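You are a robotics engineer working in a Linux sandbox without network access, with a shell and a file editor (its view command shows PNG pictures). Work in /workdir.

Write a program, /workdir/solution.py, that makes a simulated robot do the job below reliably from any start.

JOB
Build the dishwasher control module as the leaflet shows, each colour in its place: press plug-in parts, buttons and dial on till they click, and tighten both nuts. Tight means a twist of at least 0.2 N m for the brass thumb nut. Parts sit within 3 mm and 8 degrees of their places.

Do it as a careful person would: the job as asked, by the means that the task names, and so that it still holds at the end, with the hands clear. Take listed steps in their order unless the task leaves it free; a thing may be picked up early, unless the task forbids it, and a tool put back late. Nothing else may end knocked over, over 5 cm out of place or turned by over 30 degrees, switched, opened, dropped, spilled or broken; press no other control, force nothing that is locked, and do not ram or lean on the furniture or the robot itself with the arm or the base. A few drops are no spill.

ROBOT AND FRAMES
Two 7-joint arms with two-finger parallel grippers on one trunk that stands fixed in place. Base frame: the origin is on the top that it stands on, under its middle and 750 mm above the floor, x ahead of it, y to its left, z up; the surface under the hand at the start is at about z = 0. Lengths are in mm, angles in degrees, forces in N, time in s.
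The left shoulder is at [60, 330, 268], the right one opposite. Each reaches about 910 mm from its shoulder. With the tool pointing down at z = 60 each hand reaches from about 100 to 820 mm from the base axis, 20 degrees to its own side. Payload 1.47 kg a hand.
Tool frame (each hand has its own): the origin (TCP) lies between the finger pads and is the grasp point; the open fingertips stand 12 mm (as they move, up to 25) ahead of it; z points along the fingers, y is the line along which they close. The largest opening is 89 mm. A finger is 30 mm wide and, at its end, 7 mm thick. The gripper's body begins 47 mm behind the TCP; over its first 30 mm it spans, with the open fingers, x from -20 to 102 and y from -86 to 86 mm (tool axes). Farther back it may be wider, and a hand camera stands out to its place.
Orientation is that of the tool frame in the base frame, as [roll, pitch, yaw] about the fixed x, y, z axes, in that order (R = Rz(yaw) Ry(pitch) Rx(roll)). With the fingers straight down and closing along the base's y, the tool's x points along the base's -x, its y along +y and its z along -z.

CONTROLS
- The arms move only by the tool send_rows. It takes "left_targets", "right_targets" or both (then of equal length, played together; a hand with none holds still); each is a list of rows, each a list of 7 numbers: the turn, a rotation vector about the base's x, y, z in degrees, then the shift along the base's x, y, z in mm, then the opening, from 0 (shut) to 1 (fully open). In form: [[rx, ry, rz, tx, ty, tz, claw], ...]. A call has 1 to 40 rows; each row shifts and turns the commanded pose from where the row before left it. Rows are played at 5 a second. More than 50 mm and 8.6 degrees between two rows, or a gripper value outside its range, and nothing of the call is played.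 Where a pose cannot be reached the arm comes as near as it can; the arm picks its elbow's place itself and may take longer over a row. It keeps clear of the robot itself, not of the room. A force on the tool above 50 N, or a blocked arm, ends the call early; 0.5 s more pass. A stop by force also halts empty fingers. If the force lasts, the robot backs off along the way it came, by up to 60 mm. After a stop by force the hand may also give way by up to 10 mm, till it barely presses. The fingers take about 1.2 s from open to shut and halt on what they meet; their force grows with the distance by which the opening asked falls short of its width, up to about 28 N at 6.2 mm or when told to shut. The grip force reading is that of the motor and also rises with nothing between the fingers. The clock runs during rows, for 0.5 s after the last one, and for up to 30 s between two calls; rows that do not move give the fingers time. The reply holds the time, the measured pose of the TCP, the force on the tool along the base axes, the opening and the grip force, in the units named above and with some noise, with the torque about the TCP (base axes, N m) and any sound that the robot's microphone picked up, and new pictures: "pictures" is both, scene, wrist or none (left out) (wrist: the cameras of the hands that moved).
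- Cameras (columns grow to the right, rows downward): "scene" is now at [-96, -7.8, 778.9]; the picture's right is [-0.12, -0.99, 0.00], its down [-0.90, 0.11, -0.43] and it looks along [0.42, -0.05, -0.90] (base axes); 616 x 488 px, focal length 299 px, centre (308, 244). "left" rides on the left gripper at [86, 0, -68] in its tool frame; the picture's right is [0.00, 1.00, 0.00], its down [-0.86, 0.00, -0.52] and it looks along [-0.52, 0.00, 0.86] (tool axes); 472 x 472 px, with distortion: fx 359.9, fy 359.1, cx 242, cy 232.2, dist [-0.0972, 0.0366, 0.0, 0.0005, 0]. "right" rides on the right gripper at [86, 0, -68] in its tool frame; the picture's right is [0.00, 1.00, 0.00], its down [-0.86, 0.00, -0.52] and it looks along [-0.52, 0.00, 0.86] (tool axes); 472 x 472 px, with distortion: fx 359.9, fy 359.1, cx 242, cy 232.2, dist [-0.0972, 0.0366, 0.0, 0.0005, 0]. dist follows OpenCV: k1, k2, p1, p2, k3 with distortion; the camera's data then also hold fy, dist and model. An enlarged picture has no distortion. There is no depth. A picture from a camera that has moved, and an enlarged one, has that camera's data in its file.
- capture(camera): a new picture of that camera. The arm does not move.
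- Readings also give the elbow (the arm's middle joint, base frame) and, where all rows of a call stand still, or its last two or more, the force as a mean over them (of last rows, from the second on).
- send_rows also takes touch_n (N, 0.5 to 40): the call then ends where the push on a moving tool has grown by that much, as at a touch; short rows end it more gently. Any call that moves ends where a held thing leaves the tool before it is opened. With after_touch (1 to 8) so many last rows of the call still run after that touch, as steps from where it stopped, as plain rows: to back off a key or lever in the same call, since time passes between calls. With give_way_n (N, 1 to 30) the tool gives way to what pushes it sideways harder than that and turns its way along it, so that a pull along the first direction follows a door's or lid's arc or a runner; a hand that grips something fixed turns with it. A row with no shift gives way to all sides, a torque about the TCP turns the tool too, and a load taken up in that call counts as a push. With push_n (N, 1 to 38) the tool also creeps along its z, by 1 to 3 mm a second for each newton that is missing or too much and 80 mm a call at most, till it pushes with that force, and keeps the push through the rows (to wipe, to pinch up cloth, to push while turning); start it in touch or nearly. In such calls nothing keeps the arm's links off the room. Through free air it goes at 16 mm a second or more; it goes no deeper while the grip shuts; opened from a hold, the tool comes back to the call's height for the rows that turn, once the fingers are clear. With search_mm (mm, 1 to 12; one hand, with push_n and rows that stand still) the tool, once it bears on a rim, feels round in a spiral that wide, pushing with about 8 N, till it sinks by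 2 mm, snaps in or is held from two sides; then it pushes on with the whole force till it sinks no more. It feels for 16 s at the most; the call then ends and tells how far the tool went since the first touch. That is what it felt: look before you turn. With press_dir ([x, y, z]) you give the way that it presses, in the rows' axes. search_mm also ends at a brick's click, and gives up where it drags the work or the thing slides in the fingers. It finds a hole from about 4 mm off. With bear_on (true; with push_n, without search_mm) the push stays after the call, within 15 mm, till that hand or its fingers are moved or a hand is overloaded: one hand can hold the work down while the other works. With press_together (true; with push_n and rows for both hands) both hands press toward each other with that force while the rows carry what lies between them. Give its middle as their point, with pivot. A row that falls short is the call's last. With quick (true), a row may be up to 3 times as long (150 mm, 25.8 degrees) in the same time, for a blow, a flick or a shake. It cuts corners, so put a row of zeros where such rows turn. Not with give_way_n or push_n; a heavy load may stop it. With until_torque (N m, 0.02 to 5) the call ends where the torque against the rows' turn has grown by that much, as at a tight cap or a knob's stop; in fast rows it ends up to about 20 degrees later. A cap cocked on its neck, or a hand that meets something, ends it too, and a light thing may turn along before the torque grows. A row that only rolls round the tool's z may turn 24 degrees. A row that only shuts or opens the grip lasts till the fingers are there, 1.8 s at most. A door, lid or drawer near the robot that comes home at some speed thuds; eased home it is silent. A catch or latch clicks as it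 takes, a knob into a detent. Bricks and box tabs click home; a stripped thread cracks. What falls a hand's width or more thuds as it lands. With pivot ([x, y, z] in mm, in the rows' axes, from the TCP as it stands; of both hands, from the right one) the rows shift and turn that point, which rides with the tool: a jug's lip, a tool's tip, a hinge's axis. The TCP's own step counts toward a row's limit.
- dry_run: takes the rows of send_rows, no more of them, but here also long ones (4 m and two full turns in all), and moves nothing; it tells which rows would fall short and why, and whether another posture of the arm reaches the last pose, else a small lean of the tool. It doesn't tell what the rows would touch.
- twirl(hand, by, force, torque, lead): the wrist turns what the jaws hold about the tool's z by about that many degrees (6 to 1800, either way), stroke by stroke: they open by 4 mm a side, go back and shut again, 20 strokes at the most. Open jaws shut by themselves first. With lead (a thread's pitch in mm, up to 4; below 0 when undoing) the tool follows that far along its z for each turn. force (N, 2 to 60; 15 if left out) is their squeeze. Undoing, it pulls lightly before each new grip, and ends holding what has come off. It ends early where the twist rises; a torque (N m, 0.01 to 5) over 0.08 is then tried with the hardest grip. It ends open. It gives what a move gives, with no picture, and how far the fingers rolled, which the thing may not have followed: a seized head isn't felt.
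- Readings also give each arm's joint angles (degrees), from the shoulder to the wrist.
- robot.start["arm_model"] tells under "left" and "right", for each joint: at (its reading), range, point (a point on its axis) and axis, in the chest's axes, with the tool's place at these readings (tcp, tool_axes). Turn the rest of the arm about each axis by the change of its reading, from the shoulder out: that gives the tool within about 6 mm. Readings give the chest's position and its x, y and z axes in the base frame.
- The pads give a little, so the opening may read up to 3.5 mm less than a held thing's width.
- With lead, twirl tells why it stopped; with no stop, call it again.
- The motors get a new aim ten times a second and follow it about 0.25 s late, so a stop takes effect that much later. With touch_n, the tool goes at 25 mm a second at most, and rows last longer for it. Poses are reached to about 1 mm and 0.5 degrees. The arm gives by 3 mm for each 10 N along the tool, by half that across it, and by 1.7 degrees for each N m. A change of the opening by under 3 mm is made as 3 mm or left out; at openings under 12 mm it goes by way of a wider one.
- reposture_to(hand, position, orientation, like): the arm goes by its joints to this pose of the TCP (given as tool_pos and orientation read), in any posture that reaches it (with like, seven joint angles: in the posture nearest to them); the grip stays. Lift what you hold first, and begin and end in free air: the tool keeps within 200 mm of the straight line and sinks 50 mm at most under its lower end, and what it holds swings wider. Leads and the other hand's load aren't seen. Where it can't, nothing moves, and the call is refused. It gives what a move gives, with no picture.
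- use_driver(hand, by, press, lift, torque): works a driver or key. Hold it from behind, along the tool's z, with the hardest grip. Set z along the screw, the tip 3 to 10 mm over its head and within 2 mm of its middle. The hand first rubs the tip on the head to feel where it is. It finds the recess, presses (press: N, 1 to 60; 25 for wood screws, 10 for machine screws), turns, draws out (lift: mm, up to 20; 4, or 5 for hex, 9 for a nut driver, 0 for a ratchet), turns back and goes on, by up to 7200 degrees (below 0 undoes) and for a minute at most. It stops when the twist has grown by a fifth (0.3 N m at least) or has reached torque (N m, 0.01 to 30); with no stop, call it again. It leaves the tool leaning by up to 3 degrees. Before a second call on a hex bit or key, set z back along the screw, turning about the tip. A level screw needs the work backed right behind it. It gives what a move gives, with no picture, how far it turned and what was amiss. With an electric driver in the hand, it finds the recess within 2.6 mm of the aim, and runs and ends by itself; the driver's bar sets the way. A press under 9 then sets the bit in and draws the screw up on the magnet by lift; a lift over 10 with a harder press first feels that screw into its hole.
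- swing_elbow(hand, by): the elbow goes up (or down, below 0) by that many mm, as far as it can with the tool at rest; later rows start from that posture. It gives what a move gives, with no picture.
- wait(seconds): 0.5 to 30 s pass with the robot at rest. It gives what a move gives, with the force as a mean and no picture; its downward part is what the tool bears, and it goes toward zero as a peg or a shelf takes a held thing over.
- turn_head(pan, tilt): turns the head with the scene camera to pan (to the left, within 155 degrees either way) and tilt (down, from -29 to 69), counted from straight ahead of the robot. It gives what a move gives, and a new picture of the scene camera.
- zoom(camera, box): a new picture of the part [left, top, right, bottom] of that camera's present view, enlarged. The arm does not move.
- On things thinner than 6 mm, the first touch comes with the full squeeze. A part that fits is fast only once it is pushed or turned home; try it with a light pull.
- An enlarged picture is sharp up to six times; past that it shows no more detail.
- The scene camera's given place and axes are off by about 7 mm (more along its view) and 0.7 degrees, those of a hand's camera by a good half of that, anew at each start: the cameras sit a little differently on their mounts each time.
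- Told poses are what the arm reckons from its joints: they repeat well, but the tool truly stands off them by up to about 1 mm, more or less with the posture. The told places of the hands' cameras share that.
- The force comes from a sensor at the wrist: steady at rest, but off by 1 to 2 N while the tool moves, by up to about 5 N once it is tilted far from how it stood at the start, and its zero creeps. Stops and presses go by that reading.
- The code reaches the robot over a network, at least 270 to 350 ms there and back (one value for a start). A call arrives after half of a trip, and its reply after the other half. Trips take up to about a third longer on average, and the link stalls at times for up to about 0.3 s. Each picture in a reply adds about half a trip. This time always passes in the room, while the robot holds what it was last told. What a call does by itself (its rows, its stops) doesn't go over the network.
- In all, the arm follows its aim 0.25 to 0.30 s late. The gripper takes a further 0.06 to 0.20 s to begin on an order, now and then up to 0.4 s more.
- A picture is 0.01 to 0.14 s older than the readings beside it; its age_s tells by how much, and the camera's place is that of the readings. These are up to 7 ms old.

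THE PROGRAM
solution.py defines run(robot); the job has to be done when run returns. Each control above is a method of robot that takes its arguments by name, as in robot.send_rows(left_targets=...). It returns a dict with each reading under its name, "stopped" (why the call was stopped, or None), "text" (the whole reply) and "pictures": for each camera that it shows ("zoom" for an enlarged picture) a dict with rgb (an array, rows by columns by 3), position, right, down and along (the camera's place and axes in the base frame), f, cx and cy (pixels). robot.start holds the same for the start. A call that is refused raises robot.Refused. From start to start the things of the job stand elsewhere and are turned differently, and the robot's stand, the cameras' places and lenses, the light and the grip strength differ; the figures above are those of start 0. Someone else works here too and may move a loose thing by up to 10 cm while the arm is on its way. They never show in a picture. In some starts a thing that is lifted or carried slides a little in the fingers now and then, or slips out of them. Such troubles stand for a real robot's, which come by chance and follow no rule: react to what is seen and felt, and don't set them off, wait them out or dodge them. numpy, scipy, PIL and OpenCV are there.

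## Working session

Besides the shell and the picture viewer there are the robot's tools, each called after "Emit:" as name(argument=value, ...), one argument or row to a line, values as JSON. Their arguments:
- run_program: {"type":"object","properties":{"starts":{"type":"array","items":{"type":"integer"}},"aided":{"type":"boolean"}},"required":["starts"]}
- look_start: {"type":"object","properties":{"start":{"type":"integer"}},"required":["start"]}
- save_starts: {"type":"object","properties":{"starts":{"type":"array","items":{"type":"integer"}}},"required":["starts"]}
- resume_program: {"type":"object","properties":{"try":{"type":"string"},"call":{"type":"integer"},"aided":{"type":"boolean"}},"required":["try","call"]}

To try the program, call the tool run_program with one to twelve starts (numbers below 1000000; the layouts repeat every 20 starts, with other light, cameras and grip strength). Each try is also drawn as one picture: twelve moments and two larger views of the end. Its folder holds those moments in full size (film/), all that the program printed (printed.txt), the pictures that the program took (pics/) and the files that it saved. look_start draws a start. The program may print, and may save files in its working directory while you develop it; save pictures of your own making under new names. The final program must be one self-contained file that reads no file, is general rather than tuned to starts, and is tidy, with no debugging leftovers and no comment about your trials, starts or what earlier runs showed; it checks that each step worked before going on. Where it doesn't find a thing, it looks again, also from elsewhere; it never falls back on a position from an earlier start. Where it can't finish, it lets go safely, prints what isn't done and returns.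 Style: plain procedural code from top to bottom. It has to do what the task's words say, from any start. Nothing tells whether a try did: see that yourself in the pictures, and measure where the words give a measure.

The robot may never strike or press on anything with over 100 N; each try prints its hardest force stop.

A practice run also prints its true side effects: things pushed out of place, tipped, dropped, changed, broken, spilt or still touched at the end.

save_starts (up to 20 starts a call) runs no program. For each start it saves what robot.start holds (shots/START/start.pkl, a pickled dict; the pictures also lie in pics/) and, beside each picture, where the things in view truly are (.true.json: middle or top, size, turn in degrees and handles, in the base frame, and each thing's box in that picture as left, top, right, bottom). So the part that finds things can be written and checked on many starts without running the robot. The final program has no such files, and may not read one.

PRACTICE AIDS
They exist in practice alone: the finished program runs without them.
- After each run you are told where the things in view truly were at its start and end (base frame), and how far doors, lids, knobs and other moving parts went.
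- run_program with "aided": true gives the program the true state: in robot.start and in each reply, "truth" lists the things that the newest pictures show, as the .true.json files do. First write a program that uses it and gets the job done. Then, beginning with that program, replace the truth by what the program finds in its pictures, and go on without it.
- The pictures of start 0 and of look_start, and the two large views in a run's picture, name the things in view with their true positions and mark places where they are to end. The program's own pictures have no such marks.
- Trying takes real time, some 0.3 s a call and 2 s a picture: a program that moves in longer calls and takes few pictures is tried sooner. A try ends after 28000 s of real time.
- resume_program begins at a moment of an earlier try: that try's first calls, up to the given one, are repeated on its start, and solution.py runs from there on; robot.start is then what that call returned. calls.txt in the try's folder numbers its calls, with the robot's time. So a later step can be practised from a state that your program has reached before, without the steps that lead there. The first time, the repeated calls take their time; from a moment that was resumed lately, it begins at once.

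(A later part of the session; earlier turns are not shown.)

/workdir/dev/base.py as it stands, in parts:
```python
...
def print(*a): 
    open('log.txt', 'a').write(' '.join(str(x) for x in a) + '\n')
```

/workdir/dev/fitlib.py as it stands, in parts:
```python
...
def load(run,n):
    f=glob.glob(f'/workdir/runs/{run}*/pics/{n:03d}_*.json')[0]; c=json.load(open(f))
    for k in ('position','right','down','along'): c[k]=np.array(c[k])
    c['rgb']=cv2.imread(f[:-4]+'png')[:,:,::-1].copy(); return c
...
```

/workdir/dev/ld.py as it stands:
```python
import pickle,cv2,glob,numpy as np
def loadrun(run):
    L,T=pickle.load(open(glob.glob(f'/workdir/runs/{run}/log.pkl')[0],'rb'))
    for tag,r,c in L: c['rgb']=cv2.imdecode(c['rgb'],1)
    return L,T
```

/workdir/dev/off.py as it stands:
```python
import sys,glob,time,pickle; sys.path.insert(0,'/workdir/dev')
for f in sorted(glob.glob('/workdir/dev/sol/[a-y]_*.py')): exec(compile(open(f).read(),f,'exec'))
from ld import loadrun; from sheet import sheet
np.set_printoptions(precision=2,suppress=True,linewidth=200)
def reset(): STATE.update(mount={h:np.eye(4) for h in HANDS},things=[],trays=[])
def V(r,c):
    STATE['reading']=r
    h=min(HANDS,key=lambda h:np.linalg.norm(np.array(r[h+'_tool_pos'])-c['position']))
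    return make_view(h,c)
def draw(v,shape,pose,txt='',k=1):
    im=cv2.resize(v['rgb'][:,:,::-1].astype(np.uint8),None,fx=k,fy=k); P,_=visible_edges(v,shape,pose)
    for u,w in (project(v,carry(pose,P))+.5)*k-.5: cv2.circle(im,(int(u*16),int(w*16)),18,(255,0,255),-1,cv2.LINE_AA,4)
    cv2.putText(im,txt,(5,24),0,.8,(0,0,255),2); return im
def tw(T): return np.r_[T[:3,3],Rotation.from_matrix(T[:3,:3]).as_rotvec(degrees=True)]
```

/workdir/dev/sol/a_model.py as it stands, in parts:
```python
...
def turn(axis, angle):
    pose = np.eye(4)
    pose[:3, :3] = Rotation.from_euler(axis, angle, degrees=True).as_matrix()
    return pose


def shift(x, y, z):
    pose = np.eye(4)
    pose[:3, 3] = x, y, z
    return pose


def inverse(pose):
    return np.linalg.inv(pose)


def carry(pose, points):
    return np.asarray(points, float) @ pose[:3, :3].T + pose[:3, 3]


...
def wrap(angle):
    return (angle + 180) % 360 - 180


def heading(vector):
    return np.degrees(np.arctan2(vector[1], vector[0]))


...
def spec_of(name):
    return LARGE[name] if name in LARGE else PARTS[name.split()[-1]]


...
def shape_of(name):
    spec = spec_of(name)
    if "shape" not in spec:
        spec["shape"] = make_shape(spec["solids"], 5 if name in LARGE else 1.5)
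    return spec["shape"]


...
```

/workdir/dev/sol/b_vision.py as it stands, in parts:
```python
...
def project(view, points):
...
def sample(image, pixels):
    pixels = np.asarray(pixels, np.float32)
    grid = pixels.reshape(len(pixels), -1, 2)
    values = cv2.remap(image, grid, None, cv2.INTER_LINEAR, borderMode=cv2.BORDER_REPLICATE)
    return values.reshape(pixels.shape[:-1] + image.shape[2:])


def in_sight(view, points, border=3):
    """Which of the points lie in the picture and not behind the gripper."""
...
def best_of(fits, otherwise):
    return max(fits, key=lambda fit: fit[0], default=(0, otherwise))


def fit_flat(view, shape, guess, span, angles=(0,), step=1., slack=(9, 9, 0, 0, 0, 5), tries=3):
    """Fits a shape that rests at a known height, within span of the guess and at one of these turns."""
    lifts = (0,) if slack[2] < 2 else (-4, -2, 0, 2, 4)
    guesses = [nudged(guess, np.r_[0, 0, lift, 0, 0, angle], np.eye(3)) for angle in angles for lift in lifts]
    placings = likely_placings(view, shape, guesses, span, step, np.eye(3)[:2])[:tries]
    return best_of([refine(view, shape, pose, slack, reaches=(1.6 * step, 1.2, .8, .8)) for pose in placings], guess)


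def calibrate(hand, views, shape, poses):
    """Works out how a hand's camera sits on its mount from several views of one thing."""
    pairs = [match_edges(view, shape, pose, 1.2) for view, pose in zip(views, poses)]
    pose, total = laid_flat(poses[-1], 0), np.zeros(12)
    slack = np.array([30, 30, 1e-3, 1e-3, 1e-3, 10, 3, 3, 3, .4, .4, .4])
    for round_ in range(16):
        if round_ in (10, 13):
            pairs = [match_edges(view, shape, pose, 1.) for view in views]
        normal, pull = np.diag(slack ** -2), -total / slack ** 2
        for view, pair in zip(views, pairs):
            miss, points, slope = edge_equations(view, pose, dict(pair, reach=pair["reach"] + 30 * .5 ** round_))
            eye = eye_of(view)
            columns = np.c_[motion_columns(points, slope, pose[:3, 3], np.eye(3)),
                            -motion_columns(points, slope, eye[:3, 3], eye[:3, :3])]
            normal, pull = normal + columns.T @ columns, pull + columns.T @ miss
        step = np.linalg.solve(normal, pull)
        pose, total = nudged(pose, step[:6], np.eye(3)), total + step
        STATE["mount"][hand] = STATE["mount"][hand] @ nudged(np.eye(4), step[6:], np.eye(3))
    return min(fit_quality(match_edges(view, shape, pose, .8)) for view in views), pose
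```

```bash
cd /workdir && python3 - <<'E'
s=open('dev/sol/b_vision.py').read()
s=s.replace('''    lifts = (0,) if slack[2] < 2 else (-4, -2, 0, 2, 4)
''','''    lifts = np.arange(-(slack[2] // 2), slack[2] // 2 + 1) * 2.5
''')
s=s.replace("10, 3, 3, 3, .4, .4, .4]","10, 2.5, 2.5, 6, .35, .35, .35]")
open('dev/sol/b_vision.py','w').write(s)
E
cat > dev/sol/c_search.py <<'E'
# ---------------------------------------------------------------------------------------------
# Making out the things on the bench
# ---------------------------------------------------------------------------------------------

CELL = 2
MAP_CORNER = np.array([-100, -860])
MAP_SIZE = 460, 860
TALL = 290


def cells_of(points):
    """The map's rows and columns under these points."""
    cells = np.round((np.asarray(points)[..., :2] - MAP_CORNER) / CELL).astype(int)
    return cells[..., 0].clip(0, MAP_SIZE[0] - 1), cells[..., 1].clip(0, MAP_SIZE[1] - 1)


def place_of(cell):
    return np.asarray(cell) * CELL + MAP_CORNER


def round_kernel(radius):
    return cv2.getStructuringElement(cv2.MORPH_ELLIPSE, (2 * round(radius / CELL) + 1,) * 2)


def onto_map(view, image, z):
    """An image of this view as it lies on the level z, and which cells of the map it shows."""
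    cells = np.indices(MAP_SIZE).reshape(2, -1).T
    points = np.c_[place_of(cells), np.full(len(cells), z)]
    seen = in_sight(view, points).reshape(MAP_SIZE)
    values = sample(image, project(view, points).reshape(*MAP_SIZE, 2))
    return values, cv2.erode(seen.astype(np.uint8), round_kernel(8)) > 0


def peaks_of(values, spacing, least):
    """Cells whose values stand above their surroundings, the highest first."""
    cells = np.argwhere((values == cv2.dilate(values, round_kernel(spacing))) & (values > least))
    return cells[np.argsort(-values[tuple(cells.T)])]


def paint(heights, name, pose):
    """Raises a map of heights to the top of a thing."""
    angles = np.radians(np.arange(0, 360, 30))
    for x, y, width, depth, low, high, rounded in spec_of(name)["solids"]:
        rim = np.c_[np.cos(angles), np.sin(angles)] if rounded else np.array([(1, 1), (1, -1), (-1, 1), (-1, -1)])
        corners = carry(pose, [(x + a * width / 2, y + b * depth / 2, z) for a, b in rim for z in (low, high)])
        outline = cv2.convexHull(np.round((corners[:, :2] - MAP_CORNER)[:, ::-1] / CELL * 16).astype(np.int32))
        inside = cv2.fillConvexPoly(np.zeros(MAP_SIZE, np.uint8), outline, 1, shift=4) > 0
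        heights[inside] = np.maximum(heights[inside], corners[:, 2].max())


def support_under(place):
    """The height of what a thing at this place rests on."""
    half = np.array(LARGE["tray"]["size"]) / 2
    on_tray = any((np.abs(carry(inverse(tray), [*place[:2], 0])[:2]) < half).all() for tray in STATE["trays"])
    return TRAY_TOP if on_tray else 0


def hsv_of(rgb):
    hue, saturation, brightness = np.moveaxis(cv2.cvtColor(rgb.reshape(1, -1, 3), cv2.COLOR_RGB2HSV), 2, 0)
    return [channel.reshape(rgb.shape[:-1]) for channel in (wrap(hue), saturation, brightness)]


def has_colour(name, rgb):
    ranges = COLOURS[name.split()[0]]
    return np.all([(low <= value) & (value <= high) for value, (low, high) in zip(hsv_of(rgb), ranges)], 0)


def likeness(name, view):
    """Which pixels have the colour of this large thing."""
    hue, saturation, brightness = hsv_of(view["rgb"])
    shade = brightness / np.percentile(brightness, 85)
    if name == "board":
        return (hue > 95) & (hue < 175) & (saturation > .3)
    if name == "fascia":
        return (shade < .45) & (saturation < .35)
    if name == "housing":
        return (shade > .1) & (shade < .82) & (saturation < .3)
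    return (shade < .45) | (saturation > .35)


def rough_places(name, views):
    """Poses at which a rectangle of a large thing's size and colour stands out from its surroundings."""
    total, count = np.zeros((2, *MAP_SIZE), np.float32)
    for view in views:
        values, seen = onto_map(view, likeness(name, view).astype(np.float32), 30 if name == "fascia" else 10)
        total, count = total + values * seen, count + seen
    share = np.where(count > 0, total / np.maximum(count, 1), .4).astype(np.float32)
    offsets = np.indices((181, 181)).transpose(1, 2, 0) * CELL - 90 * CELL
    half, angles, scores = np.array(LARGE[name]["size"]) / 2, np.arange(0, 180, 4), []
    for angle in angles:
        beyond = (np.abs(offsets @ turn("z", angle)[:2, :2]) - half).max(2)
        inside, around = (beyond < 0) & (beyond > -40), (beyond > 0) & (beyond < 12)
        scores.append(cv2.filter2D(share, -1, inside / inside.sum() - around / around.sum()))
    scores = np.array(scores)
    return [shift(*place_of(cell), 0) @ turn("z", angles[scores[:, cell[0], cell[1]].argmax()])
            for cell in peaks_of(scores.max(0), 60, .25)[:4]]


def fit_large(name, views, guess):
    """Fits a large thing, either way round, in the view that shows most of it."""
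    shape = shape_of(name)
    view = max(views, key=lambda view: in_sight(view, carry(guess, shape["points"])).sum())
    fits = [fit_flat(view, shape, guess @ turn("z", way), 12, (-3, -1.5, 0, 1.5, 3), 1.5, (9, 9, 4, .3, .3, 5), 6)
            for way in (0, 180)]
    return best_of(fits, guess)


def blob_places(views, known):
    """Places outside the known mask where every view shows a small patch unlike its surroundings."""
    contrast = np.full(MAP_SIZE, np.inf, np.float32)
    for view in views:
        tones = cv2.GaussianBlur(16 * np.sqrt(view["rgb"]), (0, 0), 1)
        unlike = np.linalg.norm(tones - cv2.medianBlur(tones.astype(np.uint8), 45), axis=2)
        values, seen = onto_map(view, cv2.morphologyEx(unlike, cv2.MORPH_OPEN, np.ones((5, 5))), 14)
        contrast[seen] = np.minimum(contrast[seen], cv2.GaussianBlur(values, (0, 0), 1.5)[seen])
    contrast[np.isinf(contrast) | known] = 0
    contrast = cv2.GaussianBlur(contrast, (0, 0), 1.5)
    STATE["contrast"] = contrast
    return [np.r_[place_of(cell), 14] for cell in peaks_of(contrast, 12, 6)]
E
cat > dev/t7.py <<'E'
exec(open('/workdir/dev/off.py').read())
for s in range(10):
    reset(); L,T=loadrun(f'012_start{s}')
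    vs=[V(r,c) for tag,r,c in L if tag=='survey']
    for name,tn in (('housing','control housing'),('board','board'),('fascia','fascia'),('tray','tray')):
        t0=time.time(); tt=[t for t in T if tn in t['name'] and 'centre' in t]
        G=rough_places(name,vs); t1=time.time()
        out=[]
        for g in G:
            q,p=fit_large(name,vs,shift(0,0,8*(name in('board','fascia')))@g)
            out.append(f"{g[:2,3].round()} {heading(g[:3,0]):.0f} q{q:.2f} {p[:3,3].round()} {heading(p[:3,0]):.0f}")
        print(s,name,[(t['centre'][:2],t['yaw']) for t in tt],out,round(t1-t0,1),round(time.time()-t1,1))
E
python3 dev/t7.py
```

```text
0 housing [([261.0, -117.0], 144.0)] ['[ 266. -480.] 92 q0.32 [ 273. -472.    5.] -88', '[406. 676.] 0 q0.17 [394. 680.  -3.] 180', '[ 184. -106.] 64 q0.08 [ 172. -119.   -6.] -119', '[ 530. -830.] 88 q0.27 [ 518. -832.    2.] -90'] 1.7 2.8
0 board [([251.0, 290.0], -90.0), ([344.0, 224.0], -179.0), ([349.0, 186.0], -90.0), ([397.0, 320.0], -90.0)] ['[250. 290.] 92 q0.67 [249. 291.   5.] -90'] 1.6 0.8
0 fascia [([276.0, -477.0], -88.0)] ['[ 272. -472.] 92 q0.82 [ 273. -471.    4.] -88', '[370. 678.] 164 q0.17 [372. 689.  13.] -16', '[ 182. -760.] 0 q0.36 [ 194. -765.    3.] 0', '[ 426. -812.] 84 q0.33 [ 436. -820.   12.] -93'] 1.6 0.7
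0 tray [] ['[ 318. -470.] 92 q0.58 [ 313. -471.    1.] 92', '[304. 290.] 88 q0.67 [305. 290.   0.] 90', '[ 368. -816.] 0 q0.52 [ 355. -816.    1.] 0', '[378. 736.] 88 q0.52 [366. 739.  -5.] -90'] 1.6 1.4
1 housing [([258.0, -117.0], -17.0)] ['[ 260. -468.] 88 q0.35 [ 266. -461.    4.] -93', '[ 260. -120.] 164 q0.61 [ 258. -115.   -5.] 163', '[404. 672.] 0 q0.19 [390. 676.  -5.] 0', '[178. 672.] 0 q0.19 [188. 674.   5.] -180'] 1.7 3.0
1 board [([222.0, 297.0], -89.0), ([321.0, 248.0], -89.0), ([322.0, 196.0], -89.0), ([367.0, 331.0], -89.0), ([276.0, 299.0], -89.0), ([315.0, -466.0], -93.0)] ['[224. 294.] 92 q0.70 [225. 293.  10.] -89'] 1.6 0.9
1 fascia [([269.0, -463.0], -93.0), ([315.0, -466.0], -93.0)] ['[ 266. -460.] 88 q0.79 [ 266. -461.    2.] -93', '[408. 720.] 92 q0.28 [409. 726.   8.] 90', '[ 130. -780.] 16 q0.22 [ 137. -783.    3.] 13'] 1.5 0.5
1 tray [] ['[ 312. -462.] 88 q0.54 [ 307. -464.    2.] -94', '[280. 294.] 92 q0.65 [281. 293.   5.] 91', '[ 368. -820.] 0 q0.56 [ 357. -819.    1.] -0', '[ 174. -820.] 0 q0.45 [ 185. -820.   -5.] 180'] 1.5 1.2
2 housing [([247.0, -158.0], -175.0)] ['[ 268. -470.] 88 q0.31 [ 275. -464.    4.] -93', '[ 248. -148.] 8 q0.65 [ 247. -151.   -8.] -175', '[442. 678.] 0 q0.18 [454. 683.  -6.] -0', '[176. 680.] 0 q0.19 [187. 683.  -5.] -0'] 1.5 2.8
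2 board [([251.0, 290.0], -90.0), ([349.0, 238.0], -90.0), ([365.0, 173.0], 161.0), ([397.0, 320.0], -90.0), ([320.0, -474.0], -93.0), ([305.0, 290.0], -90.0)] ['[250. 292.] 88 q0.69 [249. 292.  10.] -90'] 1.6 0.9
2 fascia [([274.0, -471.0], -93.0), ([320.0, -474.0], -93.0)] ['[ 274. -464.] 88 q0.73 [ 275. -464.    3.] -93', '[378. 702.] 112 q0.15 [373. 715.  13.] -71', '[ 184. -756.] 0 q0.30 [ 197. -756.    5.] 0', '[ 254. -132.] 0 q0.43 [ 251. -145.    7.] -175'] 1.5 0.7
2 tray [] ['[ 320. -466.] 88 q0.50 [ 319. -467.    6.] 86', '[302. 292.] 88 q0.65 [304. 291.   4.] 90', '[ 362. -814.] 0 q0.54 [ 350. -815.   -8.] -0', '[ 178. -814.] 0 q0.44 [ 188. -814.   -3.] -180'] 1.5 1.2
3 housing [([218.0, -85.0], -93.0)] ['[ 254. -464.] 88 q0.36 [ 258. -457.    4.] -90', '[ 224. -100.] 84 q0.67 [217. -88.  -6.] -93', '[368. 682.] 0 q0.25 [363. 695.   4.] -180', '[ 534. -838.] 88 q0.29 [ 524. -841.   -3.] 90'] 1.4 2.4
3 board [([251.0, 290.0], -90.0), ([333.0, 252.0], 28.0), ([371.0, 198.0], 118.0), ([397.0, 320.0], -90.0)] ['[254. 288.] 88 q0.75 [255. 291.  19.] -90'] 1.5 0.9
3 fascia [([259.0, -455.0], -90.0)] ['[ 258. -458.] 88 q0.75 [ 258. -458.    2.] -90', '[412. 728.] 92 q0.36 [407. 735.   3.] -90', '[416. 630.] 92 q0.16 [408. 631.  14.] 92', '[ 128. -786.] 24 q0.29 [ 128. -787.   13.] 26'] 1.5 0.7
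3 tray [] ['[ 304. -456.] 92 q0.53 [ 301. -455.    8.] -91', '[308. 290.] 92 q0.70 [313. 293.   5.] -90', '[ 384. -836.] 88 q0.52 [ 375. -840.   -6.] 90'] 1.6 1.0
4 housing [([170.0, 59.0], 77.0)] ['[ 210. -336.] 88 q0.24 [ 218. -332.    6.] -92', '[182.  52.] 80 q0.66 [168.  59.   2.] 77', '[ 112. -744.] 88 q0.21 [ 119. -731.    2.] -89', '[  54. -684.] 0 q0.23 [  67. -672.    6.] 1'] 1.6 2.6
4 board [([201.0, 440.0], -90.0), ([347.0, 470.0], -90.0), ([266.0, -326.0], -92.0), ([255.0, 440.0], -90.0), ([299.0, 336.0], -90.0), ([299.0, 388.0], -90.0)] ['[198. 438.] 88 q0.66 [200. 439.  12.] -90'] 1.6 0.8
4 fascia [([220.0, -324.0], -92.0), ([266.0, -326.0], -92.0)] ['[ 220. -326.] 88 q0.60 [ 222. -326.   10.] -92', '[ 126. -734.] 88 q0.35 [ 123. -734.   13.] -89', '[382. 856.] 88 q0.40 [387. 858.  13.] -90'] 1.5 0.4
4 tray [] ['[ 268. -328.] 88 q0.47 [ 261. -331.    8.] -93', '[252. 438.] 88 q0.67 [259. 439.   2.] 90', '[ 346. -674.] 0 q0.47 [ 333. -676.    0.] 180', '[212.  48.] 76 q0.27 [216.  48.   4.] 77'] 1.5 1.5
5 housing [([274.0, -156.0], 171.0)] ['[ 250. -480.] 88 q0.33 [ 255. -478.    7.] 90', '[ 274. -152.] 172 q0.64 [ 272. -157.   -1.] 172', '[ 536. -836.] 88 q0.20 [ 527. -841.   -5.] 89', '[400. 678.] 0 q0.19 [388. 680.   5.] 0'] 1.7 2.9
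5 board [([236.0, 287.0], -91.0), ([330.0, 216.0], 106.0), ([333.0, 183.0], -91.0), ([400.0, 328.0], 36.0)] ['[234. 288.] 88 q0.62 [235. 288.  11.] -90'] 1.7 1.0
5 fascia [([259.0, -470.0], -90.0)] ['[ 256. -472.] 88 q0.68 [ 256. -471.    8.] -90', '[408. 704.] 60 q0.20 [398. 703.   5.] 56', '[ 132. -782.] 12 q0.21 [ 131. -783.   11.] 10'] 1.7 0.7
5 tray [] ['[ 300. -472.] 92 q0.46 [ 301. -471.    4.] 90', '[288. 286.] 88 q0.56 [291. 286.   5.] -90', '[ 388. -838.] 92 q0.51 [ 374. -839.   -2.] -90', '[352. 724.] 0 q0.46 [359. 724.   2.] 0'] 1.8 1.4
6 housing [([251.0, -55.0], -18.0)] ['[ 254. -468.] 92 q0.29 [ 259. -461.    7.] 92', '[242. -62.] 160 q0.63 [252. -61.  -0.] -18', '[408. 672.] 0 q0.16 [397. 675.  -2.] -0', '[ 534. -836.] 88 q0.23 [ 526. -839.   -2.] 90'] 1.6 2.8
6 board [([251.0, 290.0], -90.0), ([397.0, 320.0], -90.0), ([305.0, 290.0], -90.0), ([306.0, -460.0], -88.0), ([376.0, 256.0], 5.0), ([367.0, 196.0], 77.0)] ['[252. 284.] 92 q0.69 [252. 286.   8.] -90'] 1.7 0.9
6 fascia [([260.0, -461.0], -88.0), ([306.0, -460.0], -88.0)] ['[ 260. -460.] 92 q0.71 [ 259. -460.    6.] -88', '[398. 710.] 100 q0.20 [389. 722.   8.] -83', '[ 182. -762.] 0 q0.33 [ 184. -769.    3.] -0', '[264. -36.] 164 q0.45 [259. -51.   0.] 162'] 1.6 0.8
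6 tray [] ['[ 304. -458.] 92 q0.51 [ 300. -460.    5.] 92', '[306. 284.] 88 q0.63 [308. 284.   2.] -90', '[ 386. -836.] 88 q0.51 [ 372. -838.   -3.] -90', '[ 242. -100.] 164 q0.40 [230. -94.  -6.] 162'] 1.7 1.7
7 housing [([219.0, -116.0], 170.0)] ['[ 254. -462.] 88 q0.31 [ 261. -456.    6.] -90', '[ 222. -120.] 168 q0.68 [ 219. -115.   -5.] 170', '[404. 672.] 0 q0.19 [390. 675.  -3.] 0', '[ 536. -836.] 88 q0.23 [ 528. -840.   -3.] 89'] 1.7 2.9
7 board [([251.0, 290.0], -90.0), ([341.0, 180.0], -32.0), ([370.0, 195.0], 23.0), ([397.0, 320.0], -90.0)] ['[254. 286.] 88 q0.71 [251. 287.   3.] -90'] 1.7 1.0
7 fascia [([259.0, -455.0], -90.0)] ['[ 260. -456.] 92 q0.71 [ 259. -456.    2.] -90', '[408. 714.] 84 q0.23 [410. 724.  13.] -92', '[ 134. -764.] 0 q0.42 [ 146. -769.    8.] 0'] 1.7 0.6
7 tray [] ['[306. 286.] 88 q0.68 [307. 285.  -2.] 90', '[ 306. -454.] 92 q0.50 [ 301. -456.    2.] -90', '[ 390. -830.] 84 q0.43 [ 379. -838.   -4.] -91', '[358. 718.] 0 q0.46 [359. 718.  -2.] -0'] 1.7 1.6
8 housing [([273.0, -106.0], -14.0)] ['[ 256. -474.] 80 q0.21 [ 261. -471.  -10.] -97', '[ 272. -106.] 164 q0.62 [ 268. -102.    3.] -14', '[402. 678.] 0 q0.18 [387. 682.  -2.] 0', '[ 534. -830.] 88 q0.22 [ 523. -833.    5.] 90'] 1.8 3.0
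8 board [([251.0, 290.0], -90.0), ([349.0, 238.0], -90.0), ([349.0, 186.0], -90.0), ([397.0, 320.0], -90.0), ([305.0, 290.0], -90.0), ([314.0, -478.0], -98.0)] ['[252. 290.] 88 q0.62 [251. 290.   8.] -90'] 1.7 1.0
8 fascia [([268.0, -472.0], -98.0), ([314.0, -478.0], -98.0)] ['[ 264. -466.] 84 q0.65 [ 262. -467.   11.] -97', '[396. 718.] 100 q0.19 [395. 730.  12.] 96', '[ 132. -770.] 12 q0.18 [ 132. -774.    8.] 8', '[ 420. -818.] 88 q0.33 [ 413. -819.   10.] 90'] 1.6 0.7
8 tray [] ['[ 308. -474.] 84 q0.40 [ 302. -477.    9.] 82', '[306. 290.] 92 q0.52 [307. 287.   6.] 90', '[ 382. -834.] 92 q0.51 [ 371. -834.   -3.] -90', '[356. 726.] 0 q0.43 [346. 724.   2.] 1'] 1.7 1.4
9 housing [([182.0, -88.0], -75.0)] ['[ 228. -420.] 92 q0.22 [ 234. -410.    9.] 94', '[386. 724.] 0 q0.18 [373. 725.   7.] 180', '[198. -76.] 104 q0.63 [184. -85.   0.] -75', '[ 494. -784.] 88 q0.22 [ 504. -787.    5.] -90'] 1.7 3.0
9 board [([201.0, 340.0], -90.0), ([299.0, 288.0], -90.0), ([299.0, 236.0], -90.0), ([347.0, 370.0], -90.0), ([255.0, 340.0], -90.0), ([279.0, -410.0], -87.0)] ['[198. 340.] 92 q0.61 [199. 341.   8.] -90'] 1.8 1.0
9 fascia [([233.0, -412.0], -87.0), ([279.0, -410.0], -87.0)] ['[ 234. -410.] 92 q0.57 [ 236. -409.   11.] -87', '[340. 710.] 0 q0.31 [328. 720.   5.] 180', '[190. -78.] 104 q0.46 [196. -82.  17.] 105', '[ 264. -134.] 16 q0.21 [ 263. -126.    3.] -165'] 1.7 0.8
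9 tray [] ['[252. 340.] 88 q0.61 [256. 336.   7.] -90', '[ 280. -408.] 92 q0.44 [ 277. -405.   10.] 93', '[ 346. -772.] 0 q0.62 [ 333. -772.    2.] -0', '[224. -74.] 108 q0.31 [223. -73.  -4.] -75'] 1.8 1.6
```

```bash
cd /workdir && python3 - <<'E'
s=open('dev/sol/c_search.py').read()
a=s.index('def likeness'); b=s.index('def blob_places')
s=s[:a]+'''def likeness(name, view):
    """From 0 to 1: how far each pixel has the colour of this large thing's border."""
    hue, saturation, brightness = hsv_of(view["rgb"])
    dark = (2.2 - 2.5 * brightness / np.percentile(brightness, 85)).clip(0, 1)
    if name == "board":
        return (hue > 95) & (hue < 175) & (saturation > .3)
    if name == "tray":
        return np.where((hue > 10) & (hue < 50) & (saturation > .35), 1, dark / 2)
    return dark * (saturation < .35)


def rough_places(name, views):
    """Poses at which a rectangle of a large thing's size and colour stands out from its surroundings."""
    total, count = np.zeros((2, *MAP_SIZE), np.float32)
    for view in views:
        values, seen = onto_map(view, likeness(name, view).astype(np.float32), 25 if name == "fascia" else 10)
        total, count = total + values * seen, count + seen
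    share = np.where(count > 0, total / np.maximum(count, 1), .3).astype(np.float32)
    offsets = np.indices((201, 201)).transpose(1, 2, 0) * CELL - 100 * CELL
    half, angles, scores = np.array(LARGE[name]["size"]) / 2, np.arange(0, 180, 3), []
    for angle in angles:
        beyond = (np.abs(offsets @ turn("z", angle)[:2, :2]) - half).max(2)
        inside, around = (beyond < 0) & (beyond > -14), (beyond > 0) & (beyond < 14)
        scores.append(cv2.filter2D(share, -1, inside / inside.sum() - around / around.sum()))
    scores = np.array(scores)
    cells = [cell for cell in peaks_of(scores.max(0), 100, .25) if abs(place_of(cell)[1]) < 620]
    STATE["sc"] = [scores.max(0)[tuple(c)] for c in cells]
    return [shift(*place_of(cell), 0) @ turn("z", angles[scores[:, cell[0], cell[1]].argmax()]) for cell in cells[:3]]


def fit_large(name, views, guess, lift=0):
    """Fits a large thing, either way round, in the view that shows most of it."""
    shape = shape_of(name)
    view = max(views, key=lambda view: in_sight(view, carry(guess, shape["points"])).sum())
    return best_of([fit_flat(view, shape, guess @ turn("z", way), 12, (-2, -1, 0, 1, 2), 1.5, (9, 9, lift, 0, 0, 5), 6)
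                    for way in (0, 180)], guess)


'''+s[b:]
open('dev/sol/c_search.py','w').write(s)
E
cat > dev/t7.py <<'E'
exec(open('/workdir/dev/off.py').read())
M=pickle.load(open('/workdir/dev/mounts.pkl','rb'))
for s in range(10):
    reset(); L,T=loadrun(f'012_start{s}')
    vs=[V(r,c) for tag,r,c in L if tag=='survey']
    for name in ('housing','board','fascia','tray'):
        tt=[t for t in T if t['name'].endswith(name if name!='fascia' else 'fascia') and 'centre' in t and max(t['size'])>200]
        G=rough_places(name,vs)
        out=[]
        for g,sc in zip(G,STATE['sc']):
            q,p=fit_large(name,vs,shift(0,0,8*(name in('board','fascia')))@g,8*(name=='housing'))
            out.append(f"s{sc:.2f} d{np.linalg.norm(g[:2,3]-p[:2,3]):.0f} q{q:.2f} {p[0,3]:.0f} {p[1,3]:.0f} {heading(p[:3,0]):.0f}")
        print(s,name,[(*map(int,t['centre'][:2]),int(t['yaw'])) for t in tt],' | '.join(out))
        STATE['mount']=M[s]
E
python3 dev/t7.py
```

```text
0 housing [(261, -117, 144)] s0.63 d7 q0.68 257 -112 144 | s0.60 d11 q0.32 273 -467 92
0 board [(251, 290, -90)] s0.64 d2 q0.67 249 291 -90
0 fascia [(276, -477, -88)] s0.73 d2 q0.83 276 -476 -88 | s0.34 d12 q0.48 265 -123 144
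0 tray [] s0.81 d1 q0.61 303 291 -90 | s0.52 d2 q0.45 323 -475 -88
1 housing [(258, -117, -17)] s0.74 d5 q0.61 258 -116 163 | s0.63 d7 q0.34 266 -461 -93
1 board [(222, 297, -89), (276, 299, -89), (315, -466, -93)] s0.50 d1 q0.69 221 298 -88
1 fascia [(269, -463, -93)] s0.78 d1 q0.77 267 -463 -94 | s0.41 d14 q0.45 265 -118 163
1 tray [] s0.76 d4 q0.56 278 299 -89 | s0.61 d3 q0.51 317 -467 -94
2 housing [(247, -158, -175)] s0.67 d6 q0.65 247 -151 -175 | s0.57 d9 q0.32 275 -464 -93
2 board [(251, 290, -90), (320, -474, -93), (305, 290, -90)] s0.59 d1 q0.70 251 290 -90
2 fascia [(274, -471, -93)] s0.79 d2 q0.71 274 -471 -94 | s0.42 d7 q0.45 247 -157 -176
2 tray [] s0.84 d0 q0.58 306 290 90 | s0.61 d2 q0.46 324 -475 86 | s0.26 d1 q0.38 472 -485 86
3 housing [(218, -85, -93)] s0.68 d5 q0.67 217 -88 -93 | s0.65 d13 q0.36 263 -454 90
3 board [(251, 290, -90)] s0.62 d1 q0.75 251 290 -90
3 fascia [(259, -455, -90)] s0.81 d3 q0.75 258 -455 -90 | s0.41 d13 q0.54 216 -88 -93
3 tray [] s0.87 d1 q0.59 306 289 90 | s0.62 d2 q0.52 306 -456 89
4 housing [(170, 59, 77)] s0.65 d4 q0.66 168 58 77 | s0.59 d7 q0.24 218 -332 -92
4 board [(201, 440, -90), (266, -326, -92), (255, 440, -90)] s0.50 d0 q0.65 202 440 -90
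4 fascia [(220, -324, -92)] s0.78 d3 q0.61 221 -324 -92 | s0.36 d13 q0.47 179 59 -103
4 tray [] s0.80 d1 q0.63 257 440 90 | s0.56 d7 q0.47 263 -331 -92 | s0.27 d5 q0.29 409 -332 -92
5 housing [(274, -156, 171)] s0.70 d10 q0.32 256 -474 -90 | s0.66 d4 q0.64 272 -157 172
5 board [(236, 287, -91)] s0.66 d0 q0.61 236 288 -90
5 fascia [(259, -470, -90)] s0.75 d3 q0.67 259 -471 -90 | s0.38 d14 q0.42 274 -155 -9
5 tray [] s0.79 d2 q0.50 292 286 90 | s0.58 d2 q0.43 306 -471 90
6 housing [(251, -55, -18)] s0.69 d2 q0.63 252 -61 -18 | s0.68 d6 q0.29 259 -461 92
6 board [(251, 290, -90), (305, 290, -90), (306, -460, -88)] s0.63 d1 q0.69 251 290 -90
6 fascia [(260, -461, -88)] s0.74 d1 q0.71 259 -462 -88 | s0.36 d4 q0.40 262 -46 162
6 tray [] s0.82 d3 q0.54 307 290 90 | s0.59 d1 q0.45 307 -461 92 | s0.26 d6 q0.28 462 -454 -88
7 housing [(219, -116, 170)] s0.71 d7 q0.68 219 -115 170 | s0.67 d12 q0.31 263 -452 90
7 board [(251, 290, -90)] s0.67 d2 q0.71 251 291 -90
7 fascia [(259, -455, -90)] s0.80 d3 q0.70 259 -454 -90 | s0.39 d12 q0.48 226 -115 -10
7 tray [] s0.85 d0 q0.61 304 290 -90 | s0.62 d2 q0.55 308 -455 -90
8 housing [(273, -106, -14)] s0.70 d5 q0.26 262 -467 -97 | s0.67 d6 q0.62 268 -102 -14
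8 board [(251, 290, -90), (305, 290, -90), (314, -478, -98)] s0.62 d1 q0.61 251 291 -90
8 fascia [(268, -472, -98)] s0.72 d3 q0.65 269 -472 -98 | s0.39 d13 q0.46 273 -106 -14
8 tray [] s0.83 d2 q0.47 308 290 -90 | s0.59 d2 q0.36 312 -478 81 | s0.25 d1 q0.29 464 -500 -98
9 housing [(182, -88, -75)] s0.61 d1 q0.63 183 -85 -75 | s0.61 d12 q0.23 235 -410 -87
9 board [(201, 340, -90), (255, 340, -90), (279, -410, -87)] s0.63 d2 q0.61 200 341 -90
9 fascia [(233, -412, -87)] s0.73 d3 q0.57 234 -412 -87 | s0.38 d11 q0.41 190 -86 -75
9 tray [] s0.81 d5 q0.58 255 335 -90 | s0.56 d8 q0.33 286 -405 -87 | s0.26 d2 q0.20 430 -400 -87
```

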